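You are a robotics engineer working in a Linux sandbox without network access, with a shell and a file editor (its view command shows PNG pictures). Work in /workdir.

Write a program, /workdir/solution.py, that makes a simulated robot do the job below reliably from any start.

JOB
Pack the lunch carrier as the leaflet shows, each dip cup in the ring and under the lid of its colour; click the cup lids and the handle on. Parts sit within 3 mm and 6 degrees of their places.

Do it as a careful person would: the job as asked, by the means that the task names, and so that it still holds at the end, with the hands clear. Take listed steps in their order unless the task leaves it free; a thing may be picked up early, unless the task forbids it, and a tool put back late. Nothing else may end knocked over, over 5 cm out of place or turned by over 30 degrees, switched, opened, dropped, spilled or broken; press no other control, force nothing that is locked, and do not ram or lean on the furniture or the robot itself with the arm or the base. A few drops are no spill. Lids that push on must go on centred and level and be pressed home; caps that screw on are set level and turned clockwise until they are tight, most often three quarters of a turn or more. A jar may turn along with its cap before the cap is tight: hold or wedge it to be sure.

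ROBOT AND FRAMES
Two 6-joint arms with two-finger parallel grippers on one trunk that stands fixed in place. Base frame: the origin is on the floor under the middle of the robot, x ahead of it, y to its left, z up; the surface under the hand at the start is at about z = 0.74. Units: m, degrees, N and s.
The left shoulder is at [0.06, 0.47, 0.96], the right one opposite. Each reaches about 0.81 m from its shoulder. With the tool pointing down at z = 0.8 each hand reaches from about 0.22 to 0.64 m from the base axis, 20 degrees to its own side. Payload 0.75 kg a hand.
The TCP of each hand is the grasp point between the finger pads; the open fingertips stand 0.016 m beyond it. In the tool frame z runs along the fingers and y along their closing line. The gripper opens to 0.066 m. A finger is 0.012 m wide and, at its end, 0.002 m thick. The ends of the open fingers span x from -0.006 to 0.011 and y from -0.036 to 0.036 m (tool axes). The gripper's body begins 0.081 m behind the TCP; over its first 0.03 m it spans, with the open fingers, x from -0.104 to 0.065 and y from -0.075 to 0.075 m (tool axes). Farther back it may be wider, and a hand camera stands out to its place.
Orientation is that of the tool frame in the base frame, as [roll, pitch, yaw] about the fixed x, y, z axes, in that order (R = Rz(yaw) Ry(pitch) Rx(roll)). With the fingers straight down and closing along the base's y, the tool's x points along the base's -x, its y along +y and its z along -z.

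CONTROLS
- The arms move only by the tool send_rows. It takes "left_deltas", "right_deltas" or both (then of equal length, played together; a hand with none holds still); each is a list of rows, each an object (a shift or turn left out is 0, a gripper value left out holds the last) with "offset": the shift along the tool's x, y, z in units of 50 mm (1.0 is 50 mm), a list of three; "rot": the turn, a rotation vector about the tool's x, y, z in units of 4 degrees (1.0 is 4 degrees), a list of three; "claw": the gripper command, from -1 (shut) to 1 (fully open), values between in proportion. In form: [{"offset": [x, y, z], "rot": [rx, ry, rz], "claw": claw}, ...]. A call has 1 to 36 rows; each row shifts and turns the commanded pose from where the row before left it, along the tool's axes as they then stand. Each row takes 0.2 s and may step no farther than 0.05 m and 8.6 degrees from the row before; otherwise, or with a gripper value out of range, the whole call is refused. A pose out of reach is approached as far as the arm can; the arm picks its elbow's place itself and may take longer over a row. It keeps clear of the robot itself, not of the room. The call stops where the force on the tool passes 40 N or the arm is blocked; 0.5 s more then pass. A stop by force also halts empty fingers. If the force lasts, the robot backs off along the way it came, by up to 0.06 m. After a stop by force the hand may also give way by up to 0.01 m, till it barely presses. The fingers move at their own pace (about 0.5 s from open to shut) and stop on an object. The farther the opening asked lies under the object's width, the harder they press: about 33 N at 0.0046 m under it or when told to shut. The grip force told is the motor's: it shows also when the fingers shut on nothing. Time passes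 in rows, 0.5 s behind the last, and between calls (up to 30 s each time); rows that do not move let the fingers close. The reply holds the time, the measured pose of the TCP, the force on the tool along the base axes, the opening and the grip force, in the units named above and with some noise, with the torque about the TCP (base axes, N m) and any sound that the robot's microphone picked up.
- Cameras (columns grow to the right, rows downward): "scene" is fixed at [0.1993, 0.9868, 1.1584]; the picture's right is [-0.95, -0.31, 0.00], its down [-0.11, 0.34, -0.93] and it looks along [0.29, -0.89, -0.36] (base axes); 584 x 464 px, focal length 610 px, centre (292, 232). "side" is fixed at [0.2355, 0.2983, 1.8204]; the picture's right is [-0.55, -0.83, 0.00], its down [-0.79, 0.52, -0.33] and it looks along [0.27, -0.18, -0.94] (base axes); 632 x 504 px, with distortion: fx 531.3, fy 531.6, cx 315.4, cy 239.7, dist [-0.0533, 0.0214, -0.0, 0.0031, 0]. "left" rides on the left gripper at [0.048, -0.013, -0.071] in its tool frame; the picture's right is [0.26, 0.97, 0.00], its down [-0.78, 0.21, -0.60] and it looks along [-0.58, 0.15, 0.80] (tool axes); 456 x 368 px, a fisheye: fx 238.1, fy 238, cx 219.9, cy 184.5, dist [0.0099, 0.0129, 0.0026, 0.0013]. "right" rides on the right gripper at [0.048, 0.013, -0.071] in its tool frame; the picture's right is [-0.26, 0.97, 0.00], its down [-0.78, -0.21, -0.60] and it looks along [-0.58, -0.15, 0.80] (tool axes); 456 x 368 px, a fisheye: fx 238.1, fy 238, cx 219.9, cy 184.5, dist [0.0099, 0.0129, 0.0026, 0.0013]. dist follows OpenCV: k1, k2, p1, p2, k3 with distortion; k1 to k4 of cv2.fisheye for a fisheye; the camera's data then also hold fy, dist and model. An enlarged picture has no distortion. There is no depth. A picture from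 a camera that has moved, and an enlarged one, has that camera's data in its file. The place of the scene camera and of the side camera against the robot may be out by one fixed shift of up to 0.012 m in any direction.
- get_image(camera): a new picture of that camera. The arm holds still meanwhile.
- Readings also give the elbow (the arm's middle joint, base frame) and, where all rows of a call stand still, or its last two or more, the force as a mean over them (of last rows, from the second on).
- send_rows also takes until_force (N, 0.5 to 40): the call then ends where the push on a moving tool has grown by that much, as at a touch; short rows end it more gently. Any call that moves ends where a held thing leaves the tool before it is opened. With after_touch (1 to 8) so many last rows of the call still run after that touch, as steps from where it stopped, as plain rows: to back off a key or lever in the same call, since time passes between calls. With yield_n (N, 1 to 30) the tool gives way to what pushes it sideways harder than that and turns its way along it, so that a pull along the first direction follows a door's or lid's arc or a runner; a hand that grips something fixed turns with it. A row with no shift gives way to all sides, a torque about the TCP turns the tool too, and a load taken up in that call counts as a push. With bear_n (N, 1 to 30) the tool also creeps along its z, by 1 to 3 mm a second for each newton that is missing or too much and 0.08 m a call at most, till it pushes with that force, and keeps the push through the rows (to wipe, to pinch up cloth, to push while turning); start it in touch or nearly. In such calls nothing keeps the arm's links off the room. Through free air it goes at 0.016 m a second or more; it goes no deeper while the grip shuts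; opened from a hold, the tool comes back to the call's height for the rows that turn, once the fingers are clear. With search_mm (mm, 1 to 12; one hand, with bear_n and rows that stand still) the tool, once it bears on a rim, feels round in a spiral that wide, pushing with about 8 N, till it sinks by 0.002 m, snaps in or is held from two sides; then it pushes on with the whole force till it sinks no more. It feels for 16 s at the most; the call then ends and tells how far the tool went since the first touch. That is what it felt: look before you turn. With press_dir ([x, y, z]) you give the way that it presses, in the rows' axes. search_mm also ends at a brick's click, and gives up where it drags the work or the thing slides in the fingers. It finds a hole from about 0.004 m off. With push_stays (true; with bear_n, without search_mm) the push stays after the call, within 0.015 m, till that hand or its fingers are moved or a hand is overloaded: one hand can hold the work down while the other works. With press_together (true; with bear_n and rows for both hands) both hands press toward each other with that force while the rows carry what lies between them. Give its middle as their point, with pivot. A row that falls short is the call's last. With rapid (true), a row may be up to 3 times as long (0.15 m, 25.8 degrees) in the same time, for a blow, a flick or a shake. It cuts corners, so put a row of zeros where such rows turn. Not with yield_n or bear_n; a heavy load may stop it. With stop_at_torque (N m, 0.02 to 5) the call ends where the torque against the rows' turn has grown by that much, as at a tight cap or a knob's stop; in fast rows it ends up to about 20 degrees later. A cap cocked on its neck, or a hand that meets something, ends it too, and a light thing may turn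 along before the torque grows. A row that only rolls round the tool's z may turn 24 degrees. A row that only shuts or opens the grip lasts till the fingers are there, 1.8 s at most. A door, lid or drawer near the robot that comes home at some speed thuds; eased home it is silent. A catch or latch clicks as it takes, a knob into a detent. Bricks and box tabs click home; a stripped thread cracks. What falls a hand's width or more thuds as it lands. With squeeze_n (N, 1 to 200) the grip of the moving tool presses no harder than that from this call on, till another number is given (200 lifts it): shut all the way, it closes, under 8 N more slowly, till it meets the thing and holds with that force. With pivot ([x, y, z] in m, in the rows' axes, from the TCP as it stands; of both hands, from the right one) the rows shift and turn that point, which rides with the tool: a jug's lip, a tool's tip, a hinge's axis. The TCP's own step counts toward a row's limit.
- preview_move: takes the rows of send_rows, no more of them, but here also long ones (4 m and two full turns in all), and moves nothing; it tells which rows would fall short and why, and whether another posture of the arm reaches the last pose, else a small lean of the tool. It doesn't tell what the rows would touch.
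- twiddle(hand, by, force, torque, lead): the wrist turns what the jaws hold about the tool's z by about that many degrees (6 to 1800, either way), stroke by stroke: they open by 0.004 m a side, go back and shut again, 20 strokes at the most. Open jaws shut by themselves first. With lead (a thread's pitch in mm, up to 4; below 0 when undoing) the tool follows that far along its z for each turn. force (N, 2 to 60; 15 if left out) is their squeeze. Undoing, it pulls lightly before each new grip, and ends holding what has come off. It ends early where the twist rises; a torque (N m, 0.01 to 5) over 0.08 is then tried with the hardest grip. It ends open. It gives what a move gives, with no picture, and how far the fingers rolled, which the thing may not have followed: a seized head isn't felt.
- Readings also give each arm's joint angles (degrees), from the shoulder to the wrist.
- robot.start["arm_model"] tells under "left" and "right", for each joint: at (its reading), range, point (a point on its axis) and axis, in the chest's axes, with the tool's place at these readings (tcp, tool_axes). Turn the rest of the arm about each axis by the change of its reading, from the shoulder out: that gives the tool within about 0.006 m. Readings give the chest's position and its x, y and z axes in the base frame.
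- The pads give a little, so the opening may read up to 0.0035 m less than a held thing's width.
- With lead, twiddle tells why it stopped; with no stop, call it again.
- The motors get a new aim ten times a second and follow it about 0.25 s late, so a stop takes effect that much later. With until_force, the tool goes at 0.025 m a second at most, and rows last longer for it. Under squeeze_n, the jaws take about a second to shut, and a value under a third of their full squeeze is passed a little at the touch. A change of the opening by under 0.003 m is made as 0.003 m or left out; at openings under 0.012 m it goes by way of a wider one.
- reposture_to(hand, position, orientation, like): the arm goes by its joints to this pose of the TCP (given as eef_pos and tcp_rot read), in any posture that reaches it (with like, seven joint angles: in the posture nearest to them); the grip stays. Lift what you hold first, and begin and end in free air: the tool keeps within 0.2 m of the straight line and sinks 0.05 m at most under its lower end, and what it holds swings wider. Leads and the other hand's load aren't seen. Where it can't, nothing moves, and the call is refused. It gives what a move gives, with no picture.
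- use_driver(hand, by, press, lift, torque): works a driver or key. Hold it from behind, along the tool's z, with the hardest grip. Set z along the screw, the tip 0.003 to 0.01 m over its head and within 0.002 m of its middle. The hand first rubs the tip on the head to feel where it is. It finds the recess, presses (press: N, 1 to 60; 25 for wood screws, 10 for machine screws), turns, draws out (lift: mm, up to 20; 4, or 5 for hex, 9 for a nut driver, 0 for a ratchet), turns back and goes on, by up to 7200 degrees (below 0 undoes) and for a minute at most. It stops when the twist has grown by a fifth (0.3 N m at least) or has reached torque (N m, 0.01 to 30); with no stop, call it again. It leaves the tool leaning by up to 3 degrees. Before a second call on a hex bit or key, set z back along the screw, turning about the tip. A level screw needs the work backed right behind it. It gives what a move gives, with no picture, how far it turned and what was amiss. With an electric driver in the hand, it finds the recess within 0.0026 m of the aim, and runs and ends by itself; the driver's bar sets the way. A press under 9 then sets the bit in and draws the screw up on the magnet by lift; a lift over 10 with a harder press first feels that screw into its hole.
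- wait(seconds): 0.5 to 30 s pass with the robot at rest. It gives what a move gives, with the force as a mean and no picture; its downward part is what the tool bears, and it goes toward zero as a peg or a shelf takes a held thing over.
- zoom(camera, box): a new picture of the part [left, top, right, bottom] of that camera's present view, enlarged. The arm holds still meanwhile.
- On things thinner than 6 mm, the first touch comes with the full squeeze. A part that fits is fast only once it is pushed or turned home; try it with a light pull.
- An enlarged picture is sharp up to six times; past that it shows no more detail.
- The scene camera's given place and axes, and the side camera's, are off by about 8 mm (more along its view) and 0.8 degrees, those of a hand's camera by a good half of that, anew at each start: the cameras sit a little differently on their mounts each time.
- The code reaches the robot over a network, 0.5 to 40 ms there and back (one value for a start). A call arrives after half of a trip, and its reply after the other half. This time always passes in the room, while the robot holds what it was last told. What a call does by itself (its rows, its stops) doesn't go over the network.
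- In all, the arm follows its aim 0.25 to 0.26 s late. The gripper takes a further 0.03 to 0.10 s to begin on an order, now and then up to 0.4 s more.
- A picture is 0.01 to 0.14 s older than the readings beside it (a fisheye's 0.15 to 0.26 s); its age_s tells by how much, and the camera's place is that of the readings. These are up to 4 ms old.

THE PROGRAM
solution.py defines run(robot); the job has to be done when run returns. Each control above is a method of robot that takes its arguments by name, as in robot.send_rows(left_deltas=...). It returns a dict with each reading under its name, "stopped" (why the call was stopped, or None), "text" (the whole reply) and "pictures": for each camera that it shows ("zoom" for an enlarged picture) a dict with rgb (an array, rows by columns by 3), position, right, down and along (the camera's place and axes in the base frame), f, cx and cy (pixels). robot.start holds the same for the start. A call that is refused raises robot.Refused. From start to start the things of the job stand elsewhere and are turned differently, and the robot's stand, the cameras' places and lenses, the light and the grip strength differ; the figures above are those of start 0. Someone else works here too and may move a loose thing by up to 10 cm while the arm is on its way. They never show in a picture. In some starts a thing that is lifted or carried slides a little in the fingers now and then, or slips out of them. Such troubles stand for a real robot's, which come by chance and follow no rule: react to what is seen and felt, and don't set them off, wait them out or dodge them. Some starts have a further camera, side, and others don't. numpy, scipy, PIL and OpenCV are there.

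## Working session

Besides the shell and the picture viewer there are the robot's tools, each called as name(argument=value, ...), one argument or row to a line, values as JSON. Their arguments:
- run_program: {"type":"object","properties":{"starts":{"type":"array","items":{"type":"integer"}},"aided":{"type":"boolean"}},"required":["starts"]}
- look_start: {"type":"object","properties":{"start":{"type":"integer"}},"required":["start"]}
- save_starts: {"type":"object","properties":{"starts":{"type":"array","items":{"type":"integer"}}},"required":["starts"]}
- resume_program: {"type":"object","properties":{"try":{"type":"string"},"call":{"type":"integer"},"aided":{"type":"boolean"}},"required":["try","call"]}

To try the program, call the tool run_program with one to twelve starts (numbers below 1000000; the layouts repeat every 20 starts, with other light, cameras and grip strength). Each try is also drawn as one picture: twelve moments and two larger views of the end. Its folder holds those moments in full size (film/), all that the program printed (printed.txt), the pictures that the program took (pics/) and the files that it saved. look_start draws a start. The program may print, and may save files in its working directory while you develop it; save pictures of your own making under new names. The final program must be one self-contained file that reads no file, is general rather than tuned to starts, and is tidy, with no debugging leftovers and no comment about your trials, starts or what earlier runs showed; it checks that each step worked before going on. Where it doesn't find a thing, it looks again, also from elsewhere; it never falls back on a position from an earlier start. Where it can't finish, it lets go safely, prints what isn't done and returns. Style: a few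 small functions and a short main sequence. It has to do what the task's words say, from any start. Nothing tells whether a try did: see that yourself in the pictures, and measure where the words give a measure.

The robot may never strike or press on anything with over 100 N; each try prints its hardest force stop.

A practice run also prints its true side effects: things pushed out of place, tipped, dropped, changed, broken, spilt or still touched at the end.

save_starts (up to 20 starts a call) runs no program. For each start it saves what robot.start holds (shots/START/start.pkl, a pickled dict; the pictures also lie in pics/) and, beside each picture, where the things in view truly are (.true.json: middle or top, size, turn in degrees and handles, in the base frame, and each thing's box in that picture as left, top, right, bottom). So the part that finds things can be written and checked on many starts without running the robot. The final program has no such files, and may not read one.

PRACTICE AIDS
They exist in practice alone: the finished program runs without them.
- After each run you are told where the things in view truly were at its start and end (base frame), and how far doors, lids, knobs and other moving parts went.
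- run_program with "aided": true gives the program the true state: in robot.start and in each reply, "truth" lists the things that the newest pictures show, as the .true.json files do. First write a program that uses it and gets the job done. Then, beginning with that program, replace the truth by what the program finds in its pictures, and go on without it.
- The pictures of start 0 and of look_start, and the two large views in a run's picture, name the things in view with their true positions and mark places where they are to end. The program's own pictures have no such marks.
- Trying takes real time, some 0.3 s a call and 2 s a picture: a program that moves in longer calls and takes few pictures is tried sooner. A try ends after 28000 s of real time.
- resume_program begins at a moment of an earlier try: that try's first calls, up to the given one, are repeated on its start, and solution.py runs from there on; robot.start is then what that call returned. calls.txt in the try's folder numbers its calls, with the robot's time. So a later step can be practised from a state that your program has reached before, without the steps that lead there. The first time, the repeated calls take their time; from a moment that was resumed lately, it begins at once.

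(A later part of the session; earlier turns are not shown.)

```bash
cd /workdir/dev; cat c_view.py d_arm.py
```

```text
# ---------------------------------------------------------------- pictures

# Hue, its tolerance, and the chroma of a clear patch, in the plane of log(R / G) and log(G / B).
PAINTS = {'red': (3, 15, 0.45), 'wood': (24, 20, 0.45), 'yellow': (76, 17, 0.68), 'green': (140, 40, 0.12),
          'blue': (240, 30, 0.3), 'pale': (235, 180, 0)}


class View:
    """A picture with its camera's pose, to which outlines are fitted."""

    def __init__(self, picture, pose):
        self.picture, self.pose = picture, pose
        colour = np.log(cv2.GaussianBlur(np.float32(picture['rgb']), (0, 0), 0.8) + 30)
        chroma = colour[..., 0] - colour[..., 1] + 1j * (colour[..., 1] - colour[..., 2])
        self.free = np.ones(chroma.shape, np.uint8)
        self.layers, self.paint = {'any': colour, 'dark': -1.7 * colour.max(2)}, {}
        for kind, (hue, tolerance, _) in PAINTS.items():
            turned = chroma * np.exp(-1j * np.radians(hue))
            self.layers[kind] = np.float32(2.5 * turned.real)
            self.paint[kind] = np.float32(abs(turned) * (abs(np.angle(turned, deg=True)) <= tolerance))

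    def project(self, points):
        p, local = self.picture, (np.asarray(points) - self.pose[:3, 3]) @ self.pose[:3, :3]
        scale = 1 / np.maximum(local[..., 2], 1e-3)
        if p.get('model') == 'fisheye':
            r = np.hypot(local[..., 0], local[..., 1]) + 1e-12
            angle = np.arctan2(r, local[..., 2])
            scale = angle * np.polyval([*p['dist'][::-1], 1], angle ** 2) / r
        return local[..., :2] * scale[..., None] * [p['f'], p.get('fy', p['f'])] + [p['cx'] - 0.5, p['cy'] - 0.5]

    def hide(self, points):
        """Leave out the part of the picture that these points span."""
        hull = cv2.convexHull(np.int32(np.clip(self.project(points), -9000, 9000)))
        cv2.fillConvexPoly(self.free, hull, 0)
        cv2.polylines(self.free, [hull], True, 0, 7)

    @staticmethod
    def sample(image, pixels):
        """An image at an array (rows, columns, 2) of pixels, always with an axis for channels."""
        pixels = np.float32(np.clip(pixels, -9000, 9000))
        mode = cv2.BORDER_CONSTANT if image.dtype == np.uint8 else cv2.BORDER_REPLICATE
        return cv2.remap(image, pixels, None, cv2.INTER_LINEAR, borderMode=mode).reshape(*pixels.shape[:2], -1)

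    def sees(self, points):
        return self.sample(self.free, self.project(points)[None])[0, :, 0] > 0

    def trace(self, outline, T):
        """For each kind of contrast: the outline's points, their pixels and their outward normals."""
        pieces = placed(outline, T, self.pose[:3, 3])
        for kind in dict.fromkeys(piece[3] for piece in pieces if len(piece[0])):
            points, along, out = (np.concatenate([p[i] for p in pieces if p[3] == kind]) for i in range(3))
            pixels = self.project(points)
            normals = unit(self.project(points + 1e-4 * along) - pixels)[:, ::-1] * [1, -1]
            normals *= np.sign(((self.project(points + 1e-4 * unit(out)) - pixels) * normals).sum(1))[:, None]
            yield kind, points, pixels, normals

    def patches(self, colour, z):
        """The middles of the patches of a paint, taken to lie at this height over the table."""
        grid = np.stack(np.meshgrid(np.arange(0.2, 0.8, 0.002), np.arange(-0.6, 0.8, 0.002), z), -1)[:, :, 0]
        mask = self.sample(self.free * (self.paint[colour] > PAINTS[colour][2]), self.project(grid))
        _, _, stats, middles = cv2.connectedComponentsWithStats(mask)
        return [grid[round(row), round(column)] for (column, row), area in zip(middles[1:], stats[1:, 4]) if area > 25]

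    def painted(self, points, colour, chroma=0.08):
        """The share of these points at which the picture has the hue of a paint."""
        return np.mean(self.sample(self.paint[colour] * self.free, self.project(points)[None]) > chroma)

    def across(self, point):
        """Two directions across the view at a point, and the size of a pixel there."""
        ways = np.linalg.svd([point - self.pose[:3, 3]])[2][1:]
        return ways, 1e-3 / norm(self.project(point + 1e-3 * ways) - self.project(point), axis=1).mean()

    def search(self, outline, poses, span, fineness=14, level=False):
        """Of these poses, each moved by up to span across the view or level, the one best on edges."""
        across, pixel = self.across(poses[0][:3, 3])
        blur = max(1.2, span / pixel / fineness)
        steps = np.linspace(-span, span, 2 * int(span / (1.3 * blur * pixel) + 0.5) + 1)
        moves = np.stack(np.meshgrid(steps, steps), -1).reshape(-1, 2) @ (np.eye(2, 3) if level else across)
        slopes, best = {}, (-1, poses[0])
        for T in poses:
            score, count = 0, 0
            for kind, points, _, normals in self.trace(outline, T):
                if kind not in slopes:
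                    soft = cv2.GaussianBlur(self.layers[kind], (0, 0), blur)
                    slopes[kind] = [cv2.Sobel(soft, cv2.CV_32F, *d, scale=blur / 8) for d in ((1, 0), (0, 1))]
                at = self.project(points + moves[:, None])
                gx, gy = (self.sample(g, at) for g in slopes[kind])
                slope = gx * normals[:, :1] + gy * normals[:, 1:]
                slope = (slope ** 2).sum(2) if kind == 'any' else np.minimum(slope[..., 0], 0) ** 2
                skew = ((gx * normals[:, 1:] - gy * normals[:, :1]) ** 2).sum(2)
                free = self.sample(self.free, at)[..., 0] > 0
                score = score + np.where(free, slope / (slope + 0.04 ** 2 + 6 * skew), 0.2).sum(1)
                count += len(points)
            if score.max() / count > best[0]:
                best = score.max() / count, shift(*moves[score.argmax()]) @ T
        return best[1], blur, best[0]

    def edges(self, kind, pixels, normals, reach):
        """Along each normal: where edges lie, how clear they are, and whether the point is in view."""
        steps = np.arange(-reach, reach + 1.0)
        line = pixels[:, None] + normals[:, None] * steps[:, None]
        a, b, c = (self.sample(self.layers[kind], line + k * normals[:, None, ::-1] * [1, -1]) for k in (-1.5, 0, 1.5))
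        slope = np.gradient(a + b + c, axis=1) / 3
        slope = norm(slope, axis=2) if kind == 'any' else -slope[..., 0]
        before, here, after = slope[:, :-2], slope[:, 1:-1], slope[:, 2:]
        free = self.sample(self.free, line)[..., 0] > 0
        skew = 0.8 * norm(c - a, axis=2)[:, 1:-1]
        weight = (here > np.maximum(before, 0)) * (here >= after) * here ** 2 / (here ** 2 + 0.05 ** 2 + skew ** 2)
        offset = steps[1:-1] + np.clip(0.5 * (before - after) / np.minimum(before - 2 * here + after, -1e-9), -0.5, 0.5)
        return offset, weight * free[:, 1:-1], free[:, reach]

    def fit(self, outline, T, blur, slack):
        """Draw the outline on to the nearest edges, ever more finely.

        slack: how far the pose may be out (m along the axes, degrees about them).
        Gives the pose, the share of the outline in view that lies on edges, and the covariance.
        """
        first, prior = T, 1 / np.r_[slack[:3], np.radians(slack[3:])] ** 2
        finest = max(0.7, 0.00025 / self.across(T[:3, 3])[1])
        for width in [*np.geomspace(max(2 * blur, finest), finest, 9), finest]:
            traced = list(self.trace(outline, T))
            points, pixels, normals = (np.concatenate([t[i] for t in traced]) for i in (1, 2, 3))
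            found = [self.edges(kind, px, n, int(3 * width + 3)) for kind, _, px, n in traced]
            offset, weight, seen = map(np.concatenate, zip(*found))
            G = np.stack([((self.project(points + 1e-5 * e) - pixels) * normals).sum(1) / 1e-5 for e in np.eye(3)], 1)
            J, step = np.c_[G, np.cross(points - T[:3, 3], G)], np.zeros(6)
            gone = np.r_[T[:3, 3] - first[:3, 3], np.radians(angles(T @ inv(first)))]
            for _ in range(4):
                pull = weight * np.exp(-0.5 * ((offset - (J @ step)[:, None]) / width) ** 2)
                match = pull.sum(1) / (pull.sum(1) + 0.15)
                target = (pull * offset).sum(1) / (pull.sum(1) + 1e-12)
                weighted = J.T * match / (2 * width) ** 2
                covariance = inv(weighted @ J + np.diag(prior))
                step = covariance @ (weighted @ target - prior * gone)
            T = shift(*step[:3]) @ turn_about(T[:3, 3], np.degrees(step[3:])) @ T
        return T, (match * seen).sum() / max(seen.sum(), 0.4 * len(seen)), covariance

    def locate(self, outline, poses, span, tilt=4.0):
        T, blur, _ = self.search(outline, poses, span)
        return self.fit(outline, T, blur + 0.5, (0.015, 0.015, 0.015, tilt, tilt, 5))

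    def refine(self, outline, T, slack):
        """Correct a pose that is nearly known, from as much of the outline as is in view."""
        return self.fit(outline, T, slack / self.across(T[:3, 3])[1] / 2, (slack, slack, slack, 0.5, 0.5, 1))


# ---------------------------------------------------------------- arms

UPPER, FORE, HAND = 0.3058, 0.3, 0.2
CRUISE = 1.02
WRIST_TO_TOOL = turn(y=-90) @ DOWN


def eased(steps):
    """Shares of a way from 0 to 1, with a gentle start and end and no step over 1 / steps."""
    share = np.linspace(0, 1, int(1.3 * steps) + 2)
    return share - 0.3 * np.sin(2 * np.pi * share) / (2 * np.pi)


def camera_pose(picture):
    T = shift(*picture['position'])
    T[:3, :3] = Rotation.from_matrix(np.transpose([picture[k] for k in ('right', 'down', 'along')])).as_matrix()
    return T


class Arm:
    """One arm. It learns how its tool truly leans and by how many degrees each joint trails its command."""

    def __init__(self, robot, side):
        self.robot, self.side = robot, side
        self.shoulder = np.array(robot.start['arm_model'][side]['point'][1]) + robot.start['chest position']
        self.clicks, self.bias = 0, 0
        self.take(robot.start)
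        self.wide = View(robot.start['pictures'][side], np.eye(4))
        self.camera = self.told_camera = inv(self.read) @ camera_pose(self.wide.picture)
        self.camera[:3, 3] = 0.0481, np.copysign(0.0128, self.camera[1, 3]), -0.071
        self.bias = (self.read - camera_pose(self.wide.picture) @ inv(self.camera))[:3, 3]     # of readings against pictures
        self.take(robot.start)
        self.command = None                 # the pose last commanded, when it is known
        self.offsets, self.doubt = np.zeros(7), np.diag([2, 2, 2, 1.5, 2, 0.5, 0.5]) ** 2
        self.sag, self.friction = np.array([[0, 1.25, -0.6, 0, 0.35, 0], [0.15, 0.95, 0.5, 0.15, 0.25, 0.2]])
        self.finger_fit = 0.7
        self.load = self.held = None        # the name of the part in the fingers; its pose in the tool frame

    def take(self, reply):
        self.read = shift(*np.subtract(reply[self.side + '_eef_pos'], self.bias))
        self.read[:3, :3] = Rotation.from_euler('xyz', reply[self.side + '_tcp_rot'], degrees=True).as_matrix()
        self.gap, self.force = reply[self.side + '_finger_gap'], np.array(reply[self.side + '_wrist_force'])
        self.reply = reply
        self.clicks += sum(reply['text'].count(word) for word in ('snap', 'click'))

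    def wrist(self, T):
        return T[:3, 3] - HAND * T[:3, 2] - self.shoulder

    def joints(self, T):
        """The joint angles for a pose, in degrees: waist, shoulder, elbow and the wrist's three."""
        w = self.wrist(T)
        d = np.clip(norm(w), 0.05, UPPER + FORE - 1e-6)
        lift = np.degrees(np.arcsin(w[2] / norm(w)) + np.arccos((UPPER ** 2 + d ** 2 - FORE ** 2) / (2 * UPPER * d)))
        bend = np.degrees(np.arccos((d ** 2 - UPPER ** 2 - FORE ** 2) / (2 * UPPER * FORE)))
        M = inv(turn(z=heading(w)) @ turn(y=bend - lift)) @ T @ inv(WRIST_TO_TOOL)
        pitch = np.degrees(np.arccos(np.clip(M[0, 0], -1, 1)))
        return np.array([heading(w), lift, bend, heading((-M[2, 0], M[1, 0])), pitch, heading((M[0, 2], M[0, 1]))])

    def forward(self, q):
        return (shift(*self.shoulder) @ turn(z=q[0]) @ turn(y=-q[1]) @ shift(UPPER) @ turn(y=q[2]) @ shift(FORE)
                @ turn(x=q[3]) @ turn(y=q[4]) @ shift(HAND) @ turn(x=q[5]) @ WRIST_TO_TOOL)

    def reaches(self, T, stretch=0.594):
        T = self.as_read(T)
        q = self.joints(T)
        return 0.2 < norm(self.wrist(T)) < stretch and q[1] > 12 and abs(q[3]) < 150 and 15 < q[4] < 122 and abs(q[5]) < 165

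    def drawn_in(self, T, stretch):
        """The pose, moved towards the shoulder as far as needed to keep it within this stretch."""
        w = self.wrist(T)
        excess = max(0, norm(w[:2]) - np.sqrt(stretch ** 2 - w[2] ** 2))
        return shift(*-excess * unit(w[:2])) @ T

    def error_axes(self, T):
        """The axes about which the offsets of the joints and of the camera's mount turn the tool."""
        q = self.joints(T)
        forearm = turn(z=q[0]) @ turn(y=q[2] - q[1])
        return np.c_[UP, forearm[:3, 1], forearm[:3, 0], (forearm @ turn(x=q[3]))[:3, 1], T[:3, 2], T[:3, :2]]

    def as_read(self, T):
        return turn_about(T[:3, 3], -self.error_axes(T) @ self.offsets) @ T

    @property
    def pose(self):
        """Where the tool is thought to be."""
        return turn_about(self.read[:3, 3], self.error_axes(self.read) @ self.offsets) @ self.read

    def learn(self, T, covariance, square=False):
        """Improve the offsets from a thing seen at T that stands upright, or also square to the robot.

        Gives the pose of the thing, corrected.
        """
        axes, n = self.error_axes(self.read), 3 if square else 2
        misses = (lean(T) - heading(T[:, 0]) * UP)[:n]
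        noise = np.degrees(1) ** 2 * covariance[3:3 + n, 3:3 + n] + 0.3 ** 2 * np.eye(n)
        self.doubt = self.doubt + 0.15 ** 2 * np.eye(7)
        gain = self.doubt @ axes[:n].T @ inv(axes[:n] @ self.doubt @ axes[:n].T + noise)
        self.offsets = self.offsets + gain @ misses
        self.doubt = self.doubt - gain @ axes[:n] @ self.doubt
        return turn_about(self.read[:3, 3], axes @ gain @ misses) @ T

    def anchor(self):
        """Command the arm outright to stay where it is, so that the steps which follow start from a known pose."""
        self.command = self.forward(self.joints(self.read) + self.sag)
        with suppress(self.robot.Refused):
            self.take(self.robot.reposture_to(
                hand=self.side, position=self.command[:3, 3].tolist(), like=self.reply[self.side + '_joint angles'],
                orientation=Rotation.from_matrix(self.command[:3, :3]).as_euler('xyz', degrees=True).tolist()))

    def send(self, poses):
        """Command a series of poses, with more between them where a step is too long for one row."""
        rows = []
        for T in poses:
            step, self.command = inv(self.command) @ T, T
            count = int(max(norm(step[:3, 3]) / 0.048, norm(angles(step)) / 8.4)) + 1
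            for k in range(count):
                offset = step[:3, 3] @ turn(*angles(step) * k / count)[:3, :3]
                rows.append({'offset': (offset / count / 0.05).tolist(), 'rot': (angles(step) / count / 4).tolist()})
        for first in range(0, len(rows), 36):
            self.take(self.robot.send_rows(**{self.side + '_deltas': rows[first:first + 36]}))
            if self.reply['stopped'] or 'out of reach' in self.reply['text']:
                self.command = None
                raise Failed(f"the {self.side} arm stopped: {self.reply['stopped'] or 'out of reach'}")

    def straight(self, goal, spin, stride):
        """The joint angles along the straight way to a pose, turning about the vertical by spin."""
        start = self.read
        way, rest = goal[:3, 3] - start[:3, 3], angles(inv(turn(z=spin) @ start) @ goal)
        poses = [shift(*s * way) @ turn_about(start[:3, 3], s * spin * UP) @ start @ turn(*s * rest)
                 for s in eased(max(norm(way) / stride, (abs(spin) + norm(rest)) / 7))]
        return np.array([self.joints(self.drawn_in(T, 0.6)) for T in poses])

    def path(self, goal, stride):
        """The joint angles on the way to a pose: straight if the wrist can follow, or else joint by joint."""
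        spin = wrap(2 * heading(Rotation.from_matrix((goal @ inv(self.read))[:3, :3]).as_quat()[:1:-1]))
        ways = [self.straight(goal, s, stride) for s in (spin, spin - np.copysign(360, spin))]
        first, change = ways[0][0], ways[0][-1] - ways[0][0]
        ways = [q for q in ways if q[:, 4].max() < 124 and abs(q[:, [3, 5]]).max() < 175 and abs(np.diff(q, axis=0)).max() < 20]
        return min(ways, key=len, default=first + np.outer(eased(abs(change).max() / 4), change))

    def move(self, T, stride=0.04, adapt=True):
        """Go straight to a pose, each joint commanded as far beyond it as it will trail.

        adapt: take what is missing at the end as sag; not for moves that may end on something.
        """
        if self.command is None:
            self.anchor()
        path = self.path(self.as_read(T), stride)
        poses, side = [], np.zeros(6)
        for q, change in zip(path[1:], np.diff(path, axis=0)):
            side = np.where(abs(change) > 0.04, np.sign(change), side)
            poses.append(self.forward(q + self.sag + side * self.friction))
        self.send(poses + [poses[-1]])
        miss = adapt * np.clip(wrap(path[-1] - self.joints(self.read)), -0.8, 0.8)
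        self.sag, self.friction = self.sag + 0.4 * miss, np.maximum(0.05, self.friction + 0.2 * side * miss)

    def above(self, T):
        """A pose over this one, at a height that clears everything."""
        return self.drawn_in(shift(z=max(0, CRUISE - T[2, 3])) @ T, 0.585)

    def travel(self, T):
        """Go up, across and down to a pose."""
        for end in self.pose, T:
            if end[2, 3] < CRUISE - 0.02:
                self.move(self.above(end))
        self.move(T)

    def park(self):
        T = shift(0.3, np.copysign(0.38, self.shoulder[1]), 1.05) @ DOWN
        if norm(self.read[:3, 3] - T[:3, 3]) > 0.02:
            self.travel(T)

    def stir(self, angle):
        """Circle twice from the wrist, so that a part which bears on a rim slips into place."""
        wrist = self.wrist(self.command) + self.shoulder
        self.send([turn_about(wrist, turn(z=36 * k)[:3, 0] * angle * min(1, k / 4, (28 - k) / 4)) @ self.command
                   for k in range(1, 29)])

    def grip(self, gap, **options):
        claw = float(np.clip(2 * gap / OPEN - 1, -1, 1))
        self.take(self.robot.send_rows(**{self.side + '_deltas': [{'claw': claw}]}, **options))

    def look(self, points=None, margin=0.0):
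        """A picture by the hand's camera: the whole one, or enlarged about these points."""
        if points is None:
            picture = self.robot.get_image(camera=self.side)['pictures'][self.side]
        else:
            local = apply(inv(self.pose @ self.camera), points)
            pixels, size = self.wide.project(local), self.wide.free.shape[::-1]
            border = margin * self.wide.picture['f'] / norm(local, axis=1).mean()
            low = np.clip(pixels.min(0) - border, 0, np.subtract(size, 60))
            high = np.clip(pixels.max(0) + border, low + 60, size)
            picture = self.robot.zoom(camera=self.side, box=[int(k) for k in (*low, *high)])['pictures']['zoom']
        self.read = camera_pose(picture) @ inv(self.told_camera)
        view = View(picture, self.pose @ self.camera)
        self.hide_fingers(view)
        return view

    def hide_fingers(self, view):
        for s in -1, 1:
            edges = np.concatenate([finger_edges(self.gap, s, back) for back in (0.02, 0.04, 0.07)]).reshape(-1, 3)
            view.hide(apply(self.pose, np.r_[edges, [[-0.03, s * (self.gap / 2 + 0.035), -0.05]]]))

    def find_fingers(self):
        """Correct the camera's place on the hand by where it sees the open fingers."""
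        view = self.look(apply(self.pose, [[0.02, -0.06, -0.014], [-0.03, 0.06, -0.014], [0.025, 0, 0.016]]))
        view.pose, view.free[:] = self.told_camera, 1
        towards = unit(TIP - self.told_camera[:3, 3])
        guesses = [shift(*d * towards) for d in np.arange(-0.016, 0.017, 0.002)]
        T, blur, _ = view.search(fingers_outline, guesses, 0.012)
        T, quality, _ = view.fit(fingers_outline, T, blur, (0.01, 0.01, 0.01, 0.3, 0.3, 0.3))
        if quality > self.finger_fit:
            self.finger_fit, self.camera = quality, inv(T) @ self.told_camera
```

```bash
cd /workdir/dev; cat e_world.py f_plan.py
```

```text
# ---------------------------------------------------------------- the parts

def pinch(point, yaw=0, tilt=0):
    """The tool with its fingertips at a point, leaning towards its camera's side by tilt."""
    return shift(*point) @ turn(z=yaw) @ turn(y=-tilt) @ DOWN @ shift(*-TIP)


@dataclass
class Part:
    outline: callable
    radius: float = 0.0
    colour: str = None
    paint: tuple = (0, 0)           # radius and height of a circle on which the colour shows
    key: callable = None            # a round piece of the outline, for a quick search
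    grasps: list = None             # poses of the tool in the part's frame
    width: float = 0.0              # between the fingers
    squeeze: float = 200
    symmetry: int = 15              # a turn by so many degrees leaves it the same
    distance: float = 0.15          # of the camera, for a close look


COLOURS = 'red', 'yellow', 'green'
LYING = shift(z=0.0095) @ turn(x=90) @ shift(z=-BAR)            # the handle on its side
TILTS = 0, 12, 24, 36
POST_GRASPS = [pinch((POST, 0, 0.128), side + a, tilt) for side in (90, -90) for a in (0, -30, 30) for tilt in TILTS]
RIM_GRASPS = [turn(z=a) @ pinch((0, 0.063, 0.033), side, tilt)
              for a in (0, -20, 20, -40, 40) for side in (0, 180) for tilt in TILTS]
BAR_GRASPS = [turn_about(BAR * UP, (roll, 0, 0)) @ pinch((0, 0, 0.046), side)
              for roll in (0, -15, 15, -30, 30, -45, 45, -90, 90) for side in (0, 180)]
PARTS = {
    'frame': Part(frame_outline, 0.07, None, (0, 0.06), disc_outline, POST_GRASPS, 0.006, 200, 180, 0.27),
    'lid': Part(lid_outline, 0.064, 'blue', (0.045, 0.01), None, [pinch(0.02 * UP, 0, tilt) for tilt in (*TILTS, 45)],
                0.024, distance=0.2),
    'handle': Part(handle_outline, 0.085, 'wood', (0.003, BAR), None, BAR_GRASPS, 0.018, 200, 180, 0.22),
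}
for c in 'blue', 'red', 'yellow':
    PARTS[c + ' tin'] = Part(partial(tin_outline, c), 0.07, c, (0.0636, 0.025), rim_outline, RIM_GRASPS, 0.003, 200, 180, 0.23)
for c in COLOURS:
    PARTS[c + ' cup'] = Part(partial(cup_outline, c), 0.017, c, (0.0168, 0.018), None,
                             [pinch(0.014 * UP, 0, tilt) for tilt in TILTS[1:]], 0.0337, 10)
    PARTS[c + ' cap'] = Part(partial(cap_outline, c), 0.02, c, (0.01, 0.0105), None,
                             [pinch(0.002 * UP, 0, tilt) for tilt in TILTS], 0.039, 20)
LOOSE = list(PARTS)
PARTS.update({side + ' tray': Part(tray_outline) for side in ('left', 'right')})
PARTS.update({c + ' ring': Part(partial(ring_outline, c), 0.021, c, (0.0193, RING)) for c in COLOURS})


def outline_points(outline, T, eye=UP * 9):
    return np.concatenate([piece[0] for piece in placed(outline, T, eye)])


def turned(name, T):
    """The poses that a part at T may equally be said to have."""
    return [T @ turn(z=a) for a in range(0, 360, PARTS[name].symmetry)]


def stood(T):
    """The pose made upright, about a point a little above its foot."""
    return turn_about(apply(T, 0.025 * UP), lean(T)) @ T


# ---------------------------------------------------------------- finding the parts

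LOOKOUTS = {'left': [(0.34, 0.26), (0.46, 0.3), (0.56, 0.36), (0.36, 0.08), (0.34, 0.52), (0.48, 0.56), (0.48, 0.16)],
            'right': [(0.34, -0.1), (0.46, -0.15), (0.55, -0.25), (0.32, -0.3), (0.44, -0.36), (0.28, 0.02)]}


def guesses(view, name, floor):
    """The poses at which a part may rest at this height in a wide picture, the likeliest first."""
    part, found = PARTS[name], []
    if part.colour and not part.key:
        rests, yaws = ([np.eye(4), LYING, turn(z=180) @ LYING], range(0, 180, 6)) if name == 'handle' else ([np.eye(4)], [0])
        for rest in rests:
            for x, y, _ in view.patches(part.colour, floor + apply(rest, part.paint[1] * UP)[2]):
                poses = [shift(x, y, floor) @ turn(z=a) @ rest for a in yaws]
                found.append(view.search(part.outline, poses, 0.008 if name == 'handle' else 0.016, level=True))
    else:
        spots = np.array([(x, y, floor) for x in np.arange(0.28, 0.7, 0.1) for y in np.arange(-0.4, 0.7, 0.1)])
        for spot in spots[view.sees(spots)]:
            T, _, score = view.search(part.key or part.outline, [shift(*spot)], 0.06, 25 if part.key else 10, True)
            if score > 0.3:
                poses = [T @ turn(z=a) for a in (range(0, 180, 5) if part.key else range(-8, 9, 2))]
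                found.append(view.search(part.outline, poses, 0.003 if part.key else 0.02, 4, True))
    distinct = []
    for T, _, score in sorted(found, key=lambda f: -f[2]):
        if score > 0.3 and all(norm(T[:2, 3] - other[:2, 3]) > 0.02 for other in distinct):
            distinct.append(T)
    return distinct


def has_colour(view, name, T):
    part = PARTS[name]
    if not part.colour:
        return True
    points = apply(T, circle(*part.paint, 60)[0])
    return view.painted(points[np.argsort(norm(points - view.pose[:3, 3], axis=1))[:12]], part.colour) > 0.55


def examine(arm, name, T, span, identify=False):
    """Look closely at a resting part expected within span of T. Gives its pose, or None."""
    part = PARTS[name]
    view = arm.look(outline_points(part.outline, T), span + 0.004)
    seen, quality, covariance = view.locate(part.outline, [T], span)
    shown = view.sees(outline_points(part.outline, seen, view.pose[:3, 3])).mean()
    if quality < (0.5 if name.endswith(('handle', 'cap')) else 0.62) or shown < 0.6 or abs(seen[2, 3] - T[2, 3]) > 0.015:
        return None
    if identify and not has_colour(view, name, seen):
        return None
    if part.key or 'tray' in name:
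        seen = arm.learn(seen, covariance, 'tray' in name)
    return seen if name == 'handle' else stood(seen)


class Bench:
    """The two arms; where the parts were last seen, where they were taken from, and how they sit in the frame."""

    def __init__(self, robot):
        self.left, self.right = self.arms = Arm(robot, 'left'), Arm(robot, 'right')
        self.places, self.homes, self.stack = {}, {}, {}

    def other(self, arm):
        return self.right if arm is self.left else self.left

    def restack(self, F):
        """Note a new pose of the frame, and with it of all that is packed."""
        self.places.update({name: F @ T for name, T in self.stack.items()})

    def taken(self, T):
        """Whether a known part already stands at this place."""
        return any(norm(T[:2, 3] - place[:2, 3]) < 0.8 * PARTS[name].radius
                   for name, place in self.places.items() if name != 'handle')

    def scan(self, arm, names):
        """Look for these parts from where the arm is."""
        if arm.finger_fit < 0.8:
            arm.find_fingers()
        wide = arm.look()
        if len(self.stack) > 1 and 'frame' in self.places:
            wide.hide(np.concatenate([outline_points(PARTS[name].outline, self.places[name]) for name in self.stack]))
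        for name in names:
            wide.pose = arm.pose @ arm.camera
            floor = TABLE + self.stack[name][2, 3] if name in self.stack else TRAY if PARTS[name].colour else TABLE
            likely = lambda T: (T[1, 3] > 0.1) == name.startswith('left') if 'tray' in name else not self.taken(T)
            for T in [*filter(likely, guesses(wide, name, floor))][:3]:
                seen = examine(arm, name, T, 0.006, identify=True)
                if seen is not None:
                    ray = seen[:3, 3] - wide.pose[:3, 3]
                    self.places[name] = shift(*ray * (T - seen)[2, 3] / ray[2]) @ seen      # resting, along the line of sight
                    break

    def find(self, arm, names):
        """Look for these parts from one place after another, till all are found."""
        self.other(arm).park()
        for x, y in LOOKOUTS[arm.side]:
            missing = [name for name in names if name not in self.places]
            if missing or arm.finger_fit < 0.8:
                arm.travel(shift(x, y, 1.05) @ DOWN)
                self.scan(arm, missing)

    def survey(self):
        """Find all the parts; each arm begins with its tray, which tells it how its camera leans."""
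        left = ['frame', 'blue tin', 'red tin', 'red cap'] + [c + ' cup' for c in COLOURS]
        for arm, names in (self.left, left), (self.right, [name for name in LOOSE if name not in left]):
            self.find(arm, [arm.side + ' tray'])
            self.find(arm, names)

    def locate(self, name):
        for arm in self.arms[::-1] if name in self.homes and self.homes[name][1, 3] < 0 else self.arms:
            if name not in self.places:
                self.find(arm, [name])
        if name not in self.places:
            raise Failed(f'the {name} was not found')
        return self.places[name]

    def find_carrier(self):
        """Look for the carrier anew, by the topmost of its large parts."""
        top = [name for name in self.stack if name == 'frame' or name in SEATS][-1]
        old = {name: self.places.pop(name) for name in self.stack}
        try:
            T = min(turned(top, self.locate(top)), key=lambda T: norm(angles(T @ inv(old[top]))))
        finally:
            self.places.update(old)
        self.restack(T @ inv(self.stack[top]))


# ---------------------------------------------------------------- planning

HAND_POINTS = np.array([[0, -0.075, -0.081], [0, 0.075, -0.081], [0, -0.075, -0.11], [0, 0.075, -0.11], [0, 0, -0.1],
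                        [0.065, 0, -0.071], [-0.104, 0, -0.11], [-0.104, 0, -0.15], [-0.05, 0, -0.13],
                        *(circle(0.045, z, 8)[0][k] for z in (-0.15, -0.2, -0.25) for k in range(8))])


def clearance(T, gap, points):
    """How far these points, the table and the robot's base lie outside a hand at T, whose body is taken a little larger."""
    x, y, z = apply(inv(T), points).T
    back, y = TIP[2] - z, abs(y)
    fingers = [y - gap / 2 - 0.002 - np.minimum(0.44 * back, 0.03), x - 0.0083 - 0.2 * back, -0.0015 - 0.35 * back - x, -back]
    rail = [y - 0.083, abs(x) - 0.04, 0.087 - back]
    cameras = [y - 0.043, x - 0.073, -0.112 - x, 0.08 - back]
    outside = np.min([np.max(box + [back - top], 0) for box, top in ((fingers, 0.1), (rail, 0.3), (cameras, 0.18))])
    x, _, z = apply(T, HAND_POINTS).T
    return min(outside, z.min() - TABLE - 0.008, np.maximum(x - 0.18, z - 0.92).min())


def strain(arm, T, lift, gap, obstacles, least=0.002):
    """How awkward it is for an arm to be at a pose, back off from it and rise by lift; infinite if it cannot."""
    scrapes = T[2, 3] < TABLE + 0.04 and abs(T[2, 1]) > 0.15
    if scrapes or not all(map(arm.reaches, (T, shift(z=lift) @ T, arm.above(T)))):
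        return np.inf
    room = min(clearance(T, gap, obstacles), clearance(T @ shift(z=-0.05), OPEN, obstacles))
    twist, slant = abs(arm.joints(T)[[3, 5]]).max(), np.degrees(np.arccos(np.clip(-T[2, 2], -1, 1)))
    cost = 100 * norm(arm.wrist(T)) + 0.1 * max(0, twist - 100) + 0.5 * slant + 2000 * max(0, 0.012 - room)
    return cost if room > least else np.inf


def layout(bench):
    """The trays' middles, the middle of the gap between them, and the x of the table's near edge."""
    trays = np.array([bench.locate(side + ' tray')[:3, 3] for side in ('left', 'right')])
    return trays, trays.mean(0), trays[:, 0].mean() - 0.215


def obstacles(bench, *ignored):
    """Points on the parts as they stand, and on the leaflet behind the trays."""
    gap = layout(bench)[1]
    points = [[gap + (0.2 + 0.42 * z, y, z) for y in np.arange(-0.2, 0.21, 0.02) for z in np.arange(0, 0.27, 0.02)]]
    for name, T in bench.places.items():
        if name not in ignored:
            points += [outline_points(PARTS[name].outline, T), T[None, :3, 3][:int(PARTS[name].radius > 0)]]
    return np.concatenate(points)


def plan(bench, name, goals, lift, *ignored):
    """The least awkward way to bring a part to one of these poses: (arm, name, its pose, grasp, goal), or None."""
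    part, points, ways = PARTS[name], obstacles(bench, name, *ignored), []
    starts = turned(name, bench.locate(name))
    for arm, grasp in product(bench.arms, part.grasps):
        put = [strain(arm, goal @ grasp, lift, part.width + 0.007, points) for goal in goals]
        if min(put) < np.inf:
            take = [strain(arm, T @ grasp, 0.04, part.width + 0.016, points, -0.004) for T in starts]
            ways.append((min(put) + min(take), arm, name, starts[np.argmin(take)], grasp, goals[np.argmin(put)]))
    cost, *way = min(ways, key=lambda w: w[0], default=[np.inf])
    return way if cost < np.inf else None


def relay_spots(bench, name):
    """Free places at which both arms can take a part, the easiest first."""
    part, points = PARTS[name], obstacles(bench, name)
    near = lambda spots: np.maximum(*(reach(arm, spots) for arm in bench.arms))
    spots = free_spots(bench, name, 0.015, near)[:450:3]
    costs = [sum(min(strain(arm, T @ grasp, 0.04, part.width + 0.016, points)
                     for T in turned(name, spot) for grasp in part.grasps) for arm in bench.arms) for spot in spots]
    return [spots[k] for k in np.argsort(costs)[:8] if costs[k] < np.inf]


def free_spots(bench, name, room, cost):
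    """Level places for a part with so much room around it, the cheapest first."""
    trays, gap, edge = layout(bench)
    grid = np.array([(x, y) for x in np.arange(0.25, gap[0] + 0.15, 0.01) for y in gap[1] + np.arange(-0.4, 0.41, 0.01)])
    grid = grid[grid[:, 0] > edge + PARTS[name].radius + 0.015]
    space = cKDTree(obstacles(bench, name)[:, :2]).query(grid)[0] - PARTS[name].radius
    on_tray = (abs(grid[:, None] - trays[:, :2]) < (0.17, 0.155)).all(2).any(1)
    costs = cost(grid) + 10 * np.maximum(0, room - space)
    return [shift(*grid[k], TRAY if on_tray[k] else TABLE) for k in np.argsort(costs) if space[k] > 0.005]


def reach(arm, spots):
    return norm(spots - arm.shoulder[:2], axis=1)


def lookout(eye, target, avoided):
    """A pose from which a hand sees a target between its fingers, clear of these points."""
    ray, options = unit([-0.018, 0, -0.016] - eye.camera[:3, 3]), []
    for swing, tilt, distance in product((0, -15, 15, -30, 30), (0, -10, 10, 20), (0.27, 0.3, 0.34)):
        T = (shift(*target) @ turn(z=swing - np.copysign(90, eye.shoulder[1])) @ turn(y=-tilt) @ DOWN
             @ shift(*-(eye.camera[:3, 3] + distance * ray)))
        if eye.reaches(T):
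            crowding = 2000 * max(0, 0.04 - clearance(T, OPEN, avoided))
            options.append((0.5 * abs(swing) + abs(tilt) + 300 * distance + crowding, T))
    if not options:
        raise Failed('the carrier cannot be watched')
    return min(options, key=lambda o: o[0])[1]
```

```bash
cd /workdir/dev; cat g_steps.py
```

```text
# ---------------------------------------------------------------- handling

def hover_over(arm, name, T, tool):
    """Bring the camera to a good view of a part, with the tool turned like this."""
    part, tool = PARTS[name], tool.copy()
    ahead = arm.camera[:3, 3] + part.distance * np.array([-0.28, 0, 0.96])
    tool[:3, 3] = apply(T, part.paint[1] * UP) - tool[:3, :3] @ (ahead * [1, 0, 1])
    arm.travel(arm.drawn_in(tool, 0.59))


def holds(arm, name):
    """Shut the fingers, and tell whether they stop on this part."""
    part = PARTS[name]
    arm.grip(0, squeeze_n=part.squeeze)
    return part.width - min(0.005, 0.6 * part.width) < arm.gap < part.width + 0.004


def pick_up(bench, arm, name, T, grasp):
    part = PARTS[name]
    bench.other(arm).park()
    arm.grip(OPEN)
    hover_over(arm, name, T, T @ grasp)
    if 'frame' not in bench.stack or norm((T - bench.places['frame'])[:2, 3]) > 0.07:
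        bench.homes[name] = T
    del bench.places[name]
    T = examine(arm, name, T, 0.02)
    if T is None:
        raise Failed(f'the {name} is not where it was')
    room = clearance(T @ grasp, part.width + 0.016, obstacles(bench))
    if room < -0.007 or not arm.reaches(shift(z=0.03) @ T @ grasp, 0.597):
        bench.places[name] = T
        raise Failed(f'the {name} has to be taken in another way')
    arm.move(T @ grasp @ shift(z=-0.05))
    arm.grip(part.width + np.clip(0.008 + room, 0.009, 0.016))
    T, quality, _ = arm.look(outline_points(part.outline, T), 0.006).refine(part.outline, T, 0.002)
    if quality < 0.45:
        raise Failed(f'the {name} has moved')
    arm.move(T @ grasp @ shift(z=-0.04 if name == 'frame' else -0.025), 0.012)
    arm.move(T @ grasp, 0.01, adapt=False)
    if not holds(arm, name):
        raise Failed(f'the fingers missed the {name}')
    arm.load, arm.held = name, inv(arm.pose) @ T
    arm.move(shift(z=0.04) @ arm.pose, 0.012)


def let_go(arm):
    arm.grip(arm.gap + 0.009)
    arm.load = None
    arm.move(arm.pose @ shift(z=-0.05), 0.015)


def set_down(bench, arm, goal):
    name = arm.load
    arm.travel(shift(z=0.045) @ goal @ inv(arm.held))
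    with suppress(Failed):
        track(arm, arm, 0.015)
    arm.move(shift(z=0.018) @ goal @ inv(arm.held), 0.012)
    arm.move(shift(z=-0.004) @ goal @ inv(arm.held), 0.008, adapt=False)
    let_go(arm)
    seen = examine(arm, name, goal, 0.025)
    if seen is not None:
        bench.places[name] = seen


def fetch(bench, name, goals, lift, *ignored):
    """Pick a part up so that it can be brought to one of its goals; the other arm passes it on if need be."""
    way = plan(bench, name, goals, lift, *ignored)
    for spot in () if way else relay_spots(bench, name):
        passing = plan(bench, name, turned(name, spot), 0.035)
        if passing:
            pick_up(bench, *passing[:-1])
            set_down(bench, passing[0], passing[-1])
            way = plan(bench, name, goals, lift, *ignored)
            break
    if not way:
        raise Failed(f'no arm can bring the {name} to its place')
    pick_up(bench, *way[:-1])
    return way[0], way[-1]


def carry(bench, name, spots):
    set_down(bench, *fetch(bench, name, [T for spot in spots for T in turned(name, spot)], 0.035))


def track(arm, eye, span):
    """Measure by an arm's camera where the part is that this or the other arm holds; it may have tipped in the fingers."""
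    outline, T = PARTS[arm.load].outline, arm.pose @ arm.held
    view = eye.look(outline_points(outline, T), span + 0.006)
    arm.hide_fingers(view)
    T, quality, _ = view.locate(outline, [T], span) if span > 0.003 else view.refine(outline, T, 0.001)
    if quality < 0.55:
        tipped = [arm.pose @ turn_about(TIP, (a, b, 0)) @ arm.held for a, b in product((-10, -5, 0, 5, 10), repeat=2)]
        T, quality = max((T, quality), view.locate(outline, tipped, max(span, 0.008))[:2], key=lambda fit: fit[1])
    if quality < 0.45:
        raise Failed(f'the {arm.load} is not seen in the hand')
    arm.held = inv(arm.pose) @ T
    return T


def see_past(arm, eye, outline, poses, span, tilt):
    """Measure a thing past the part that an arm holds over it."""
    view = eye.look(outline_points(outline, poses[0]), span + 0.004)
    arm.hide_fingers(view)
    view.hide(outline_points(PARTS[arm.load].outline, arm.pose @ arm.held, view.pose[:3, 3]))
    T, quality, covariance = view.locate(outline, poses, span, tilt) if span > 0.003 else view.refine(outline, poses[0], span)
    if quality < 0.4:
        raise Lost(f'the place for the {arm.load} is not seen')
    return T, covariance


def descend(arm, eye, goal, height, adapt=False):
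    """Lower the held part to so high over its goal. Gives the miss, as a camera sees it."""
    arm.move(shift(z=height) @ goal @ inv(arm.held), 0.01, adapt)
    return inv(shift(z=height) @ goal) @ track(arm, eye, 0.002 if eye is arm else 0.005)


def steer(arm, eye, goal, height, within):
    """Descend till the part is in line. The joints go true only one way, so each try starts from above."""
    for attempt in range(6):
        if attempt:
            arm.move(shift(z=0.014) @ arm.pose, 0.012, adapt=False)
        miss = descend(arm, eye, goal, height, adapt=True)
        if norm(miss[:2, 3]) < within and norm(angles(miss)) < 1.5:
            break


def proud(name, miss):
    """How far the highest side of a part stands over its place."""
    return miss[2, 3] + PARTS[name].radius * norm(miss[:2, 2])


def settle(arm, eye, goal, within):
    """Ease the held part into its seat, and let go of it."""
    tool = goal @ inv(arm.held)
    for height in 0.003, 0, -0.002:
        arm.move(shift(z=height) @ tool, 0.006, adapt=False)
        arm.stir(1.0)
        if proud(arm.load, inv(goal) @ track(arm, eye, 0.002 if eye is arm else 0.005)) < within:
            return let_go(arm)
    raise Failed(f'the {arm.load} does not slip into place')


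def confirm(bench, eye, name, goal, outline, within):
    """Check that a part which has been let go sits at its goal, and count it as packed."""
    bench.stack.pop(name, None)
    T, quality, _ = eye.look(outline_points(outline, goal), 0.008).locate(outline, [goal], 0.004, 3)
    if quality < 0.45:
        raise Failed(f'the {name} is not seen at its place')
    bench.places[name], miss = T, inv(goal) @ T
    log('CONFIRM',name,miss[:3,3]*1e3,angles(miss),f'proud {proud(name,miss)*1e3:.1f}')
    if norm(miss[:2, 3]) > 0.005 or proud(name, miss) > within:
        raise Failed(f'the {name} does not sit well')
    bench.stack[name] = inv(bench.places['frame']) @ goal


def press(arm, touch):
    """Push down with the shut fingertips, from a pose in which they just touch. Tells whether it clicked."""
    arm.grip(0, squeeze_n=200)
    arm.move(shift(z=0.02) @ touch)
    arm.move(shift(z=0.008) @ touch, 0.012)
    clicks = arm.clicks
    with suppress(Failed):
        arm.move(touch, 0.01, adapt=False)
        for _ in range(10):
            if arm.clicks == clicks:
                arm.send([shift(z=-0.006) @ arm.command])
    arm.move(shift(z=0.02) @ touch, 0.01)
    return arm.clicks > clicks


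def click_on(bench, name, tips):
    """Press a part home, at the place where a close look finds it, till it is heard to click."""
    T = bench.places[name]
    arm, tip = min(product(bench.arms, tips), key=lambda way: 1000 * norm(way[0].wrist(T @ way[1])) + abs(way[0].joints(T @ way[1])[5]))
    bench.other(arm).park()
    for _ in range(3):
        arm.grip(OPEN)
        hover_over(arm, name, T, T @ tip)
        T = examine(arm, name, T, 0.008)
        if T is None:
            raise Lost(f'the {name} is not where it was put')
        if press(arm, stood(T) @ tip):
            return
    print(f'The {name} is on, but was not heard to click.')


def recover(bench):
    """Free the hands after a failure: put back what is still held, and withdraw."""
    for arm in sorted(bench.arms, key=lambda arm: arm.load is not None):
        if arm.load and holds(arm, arm.load):
            arm.move(shift(z=max(0, CRUISE - arm.pose[2, 3])) @ arm.pose, 0.012, adapt=False)
            homes, points = turned(arm.load, bench.homes[arm.load]), obstacles(bench)
            set_down(bench, arm, min(homes, key=lambda T: strain(arm, T @ inv(arm.held), 0.04, arm.gap, points, -1)))
        elif arm.load or arm.pose[2, 3] < CRUISE - 0.02:
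            let_go(arm)
        arm.park()


# ---------------------------------------------------------------- the steps of the leaflet

def place_frame(bench, name):
    """Pass the cups and their lids to the left arm, and stand the frame where both arms can work on it."""
    left, right, gap = bench.left, bench.right, layout(bench)[1]
    for small in [f'{c} {kind}' for kind in ('cup', 'cap') for c in COLOURS]:
        if bench.locate(small)[1, 3] < gap[1] + 0.11:
            cost = lambda spots: abs(reach(left, spots) - 0.42) + 5 * np.maximum(0, gap[1] + 0.19 - spots[:, 1])
            carry(bench, small, free_spots(bench, small, 0.04, cost)[:1])
    cost = lambda spots: 4 * np.maximum(0, reach(left, spots) - 0.53) + reach(right, spots)
    carry(bench, name, [T for T in free_spots(bench, name, 0.018, cost) if T[2, 3] == TABLE][:1])
    bench.stack[name] = np.eye(4)


def watch(bench, arm, goal):
    """Have the other hand's camera measure the frame and the part held over it. Gives the goal as it sees it."""
    eye, F = bench.other(arm), bench.places['frame']
    hand = np.concatenate([apply(T, HAND_POINTS) for T in (arm.pose, goal @ inv(arm.held))])
    eye.grip(OPEN)
    eye.travel(lookout(eye, apply(F, 0.15 * UP), hand))
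    track(arm, eye, 0.025)
    outline = partial(stack_outline, [name for name in bench.stack if name in SEATS])
    bench.restack(stood(eye.learn(*see_past(arm, eye, outline, [F @ turn(z=a) for a in (0, -3, 3, -6, 6)], 0.025, 4))))
    track(arm, eye, 0.012)
    return bench.places['frame'] @ inv(F) @ goal


def lower_on(bench, name):
    """Lower a tin, the lid or the handle on to the carrier while the other hand's camera watches."""
    mouth = {'lid': 0.008, 'handle': POST_TOP - SEATS['handle']}.get(name, POST_TOP - EAR - SEATS[name])
    arm, goal = fetch(bench, name, turned(name, bench.places['frame'] @ shift(z=SEATS[name])), mouth + 0.045)
    arm.travel(shift(z=mouth + 0.045) @ goal @ inv(arm.held))
    eye, goal = bench.other(arm), watch(bench, arm, goal)
    descend(arm, eye, goal, mouth + 0.025, adapt=True)
    steer(arm, eye, goal, mouth + 0.006, 0.001 if name == 'handle' else 0.0016)
    for height in np.arange(mouth - 0.008, 0.005, -0.035):
        if proud(name, descend(arm, eye, goal, height)) > 0.012:
            raise Failed(f'the {name} is caught on its way down')
    settle(arm, eye, goal, 0.005)
    confirm(bench, eye, name, goal, PARTS[name].outline, 0.006 if name == 'handle' else 0.004)
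    eye.park()


def find_rings(bench):
    arm, tin = bench.left, bench.places['yellow tin']
    bench.right.park()
    hover_over(arm, 'yellow tin', tin, turn(z=heading(tin[:3, 3] - arm.shoulder)) @ DOWN)
    tin = examine(arm, 'yellow tin', tin, 0.02)
    if tin is None:
        raise Lost('the yellow tin is not where it was')
    bench.restack(tin @ inv(bench.stack['yellow tin']))
    view = arm.look(outline_points(rim_outline, tin))
    for c in COLOURS:
        ring, poses = PARTS[c + ' ring'], [tin @ turn(z=a) @ shift(RING_CIRCLE, 0, TIN_FLOOR) for a in range(0, 360, 2)]
        T = max(poses, key=lambda T: view.painted(apply(T, circle(*ring.paint, 40)[0]), c, PAINTS[c][2]))
        if not has_colour(view, c + ' ring', T) or view.refine(ring.outline, T, 0.002)[1] < 0.5:
            raise Failed(f'the {c} ring was not found')
        bench.places[c + ' ring'], bench.stack[c + ' ring'] = T, inv(bench.places['frame']) @ T


def filled_ring_outline(colour, eye):
    return only(ring_outline(colour, eye), clear_of(eye, 0.017, 0, 0.027)) + cup_top_outline(colour, eye)


def centre_on(bench, name, wide, fine, seat):
    """Set a cup into its ring, or a lid on its cup, by the hand's own camera. Gives the arm and the place.

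    wide, fine: outlines of what lies below, to find it and to measure it.
    """
    colour = PARTS[name].colour
    if colour + ' ring' not in bench.stack:
        find_rings(bench)
    goals = [bench.places[colour + ' ring'] @ shift(z=seat) @ turn(z=a) for a in (0, -12, 12, -24, 24)]
    arm, goal = fetch(bench, name, goals, 0.07, colour + ' ring', colour + ' cup')
    arm.travel(shift(z=0.07) @ goal @ inv(arm.held))
    track(arm, arm, 0.008)
    for outline, span, height, within in (wide, 0.012, 0.03, 0.01), (fine, 0.002, 0.01, 0.0012):
        below = partial(placed, partial(outline, colour), shift(z=-seat))
        goal[:3, 3] = see_past(arm, arm, below, [goal], span, 0.5)[0][:3, 3]
        steer(arm, arm, goal, height, within)
    settle(arm, arm, goal, 0.004)
    return arm, goal


def seat_cup(bench, name):
    arm, goal = centre_on(bench, name, ring_outline, ring_outline, 0)
    confirm(bench, arm, name, goal, partial(cup_top_outline, PARTS[name].colour), 0.006)


def cap_cup(bench, name):
    clicks = sum(arm.clicks for arm in bench.arms)
    if name not in bench.stack:
        arm, goal = centre_on(bench, name, filled_ring_outline, cup_top_outline, CAP_SEAT)
        confirm(bench, arm, name, goal, PARTS[name].outline, 0.006)
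        if sum(arm.clicks for arm in bench.arms) > clicks or press(arm, bench.places[name] @ pinch(0.0105 * UP)):
            return
    click_on(bench, name, [pinch(0.0105 * UP, yaw) for yaw in range(0, 360, 30)])


def fit_handle(bench, name):
    clicks = sum(arm.clicks for arm in bench.arms)
    if name not in bench.stack:
        lower_on(bench, name)
    if sum(arm.clicks for arm in bench.arms) == clicks:
        click_on(bench, name, [pinch((BAR + 0.009) * UP, yaw) for yaw in (90, -90)])


STEPS = {'frame': place_frame, 'blue tin': lower_on, 'red tin': lower_on, 'yellow tin': lower_on,
         **{c + ' cup': seat_cup for c in COLOURS}, **{c + ' cap': cap_cup for c in COLOURS},
         'lid': lower_on, 'handle': fit_handle}


def attempt(bench, step, *arguments):
    """Do a step; after a failure, clear up and try it again. Tells whether it was done."""
    trouble = None
    for _ in range(6):
        try:
            if trouble:
                recover(bench)
            if isinstance(trouble, Lost):
                bench.find_carrier()
            step(bench, *arguments)
            return True
        except Failed as failure:
            trouble = failure
            print(f'Trouble: {failure}.')
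    return False


def run(robot):
    bench, todo = Bench(robot), list(STEPS)
    attempt(bench, Bench.survey)
    while todo and attempt(bench, STEPS[todo[0]], todo[0]):
        del todo[0]
    attempt(bench, recover)
    print('Not done: ' + ', '.join(todo) if todo else 'The carrier is packed.')
```

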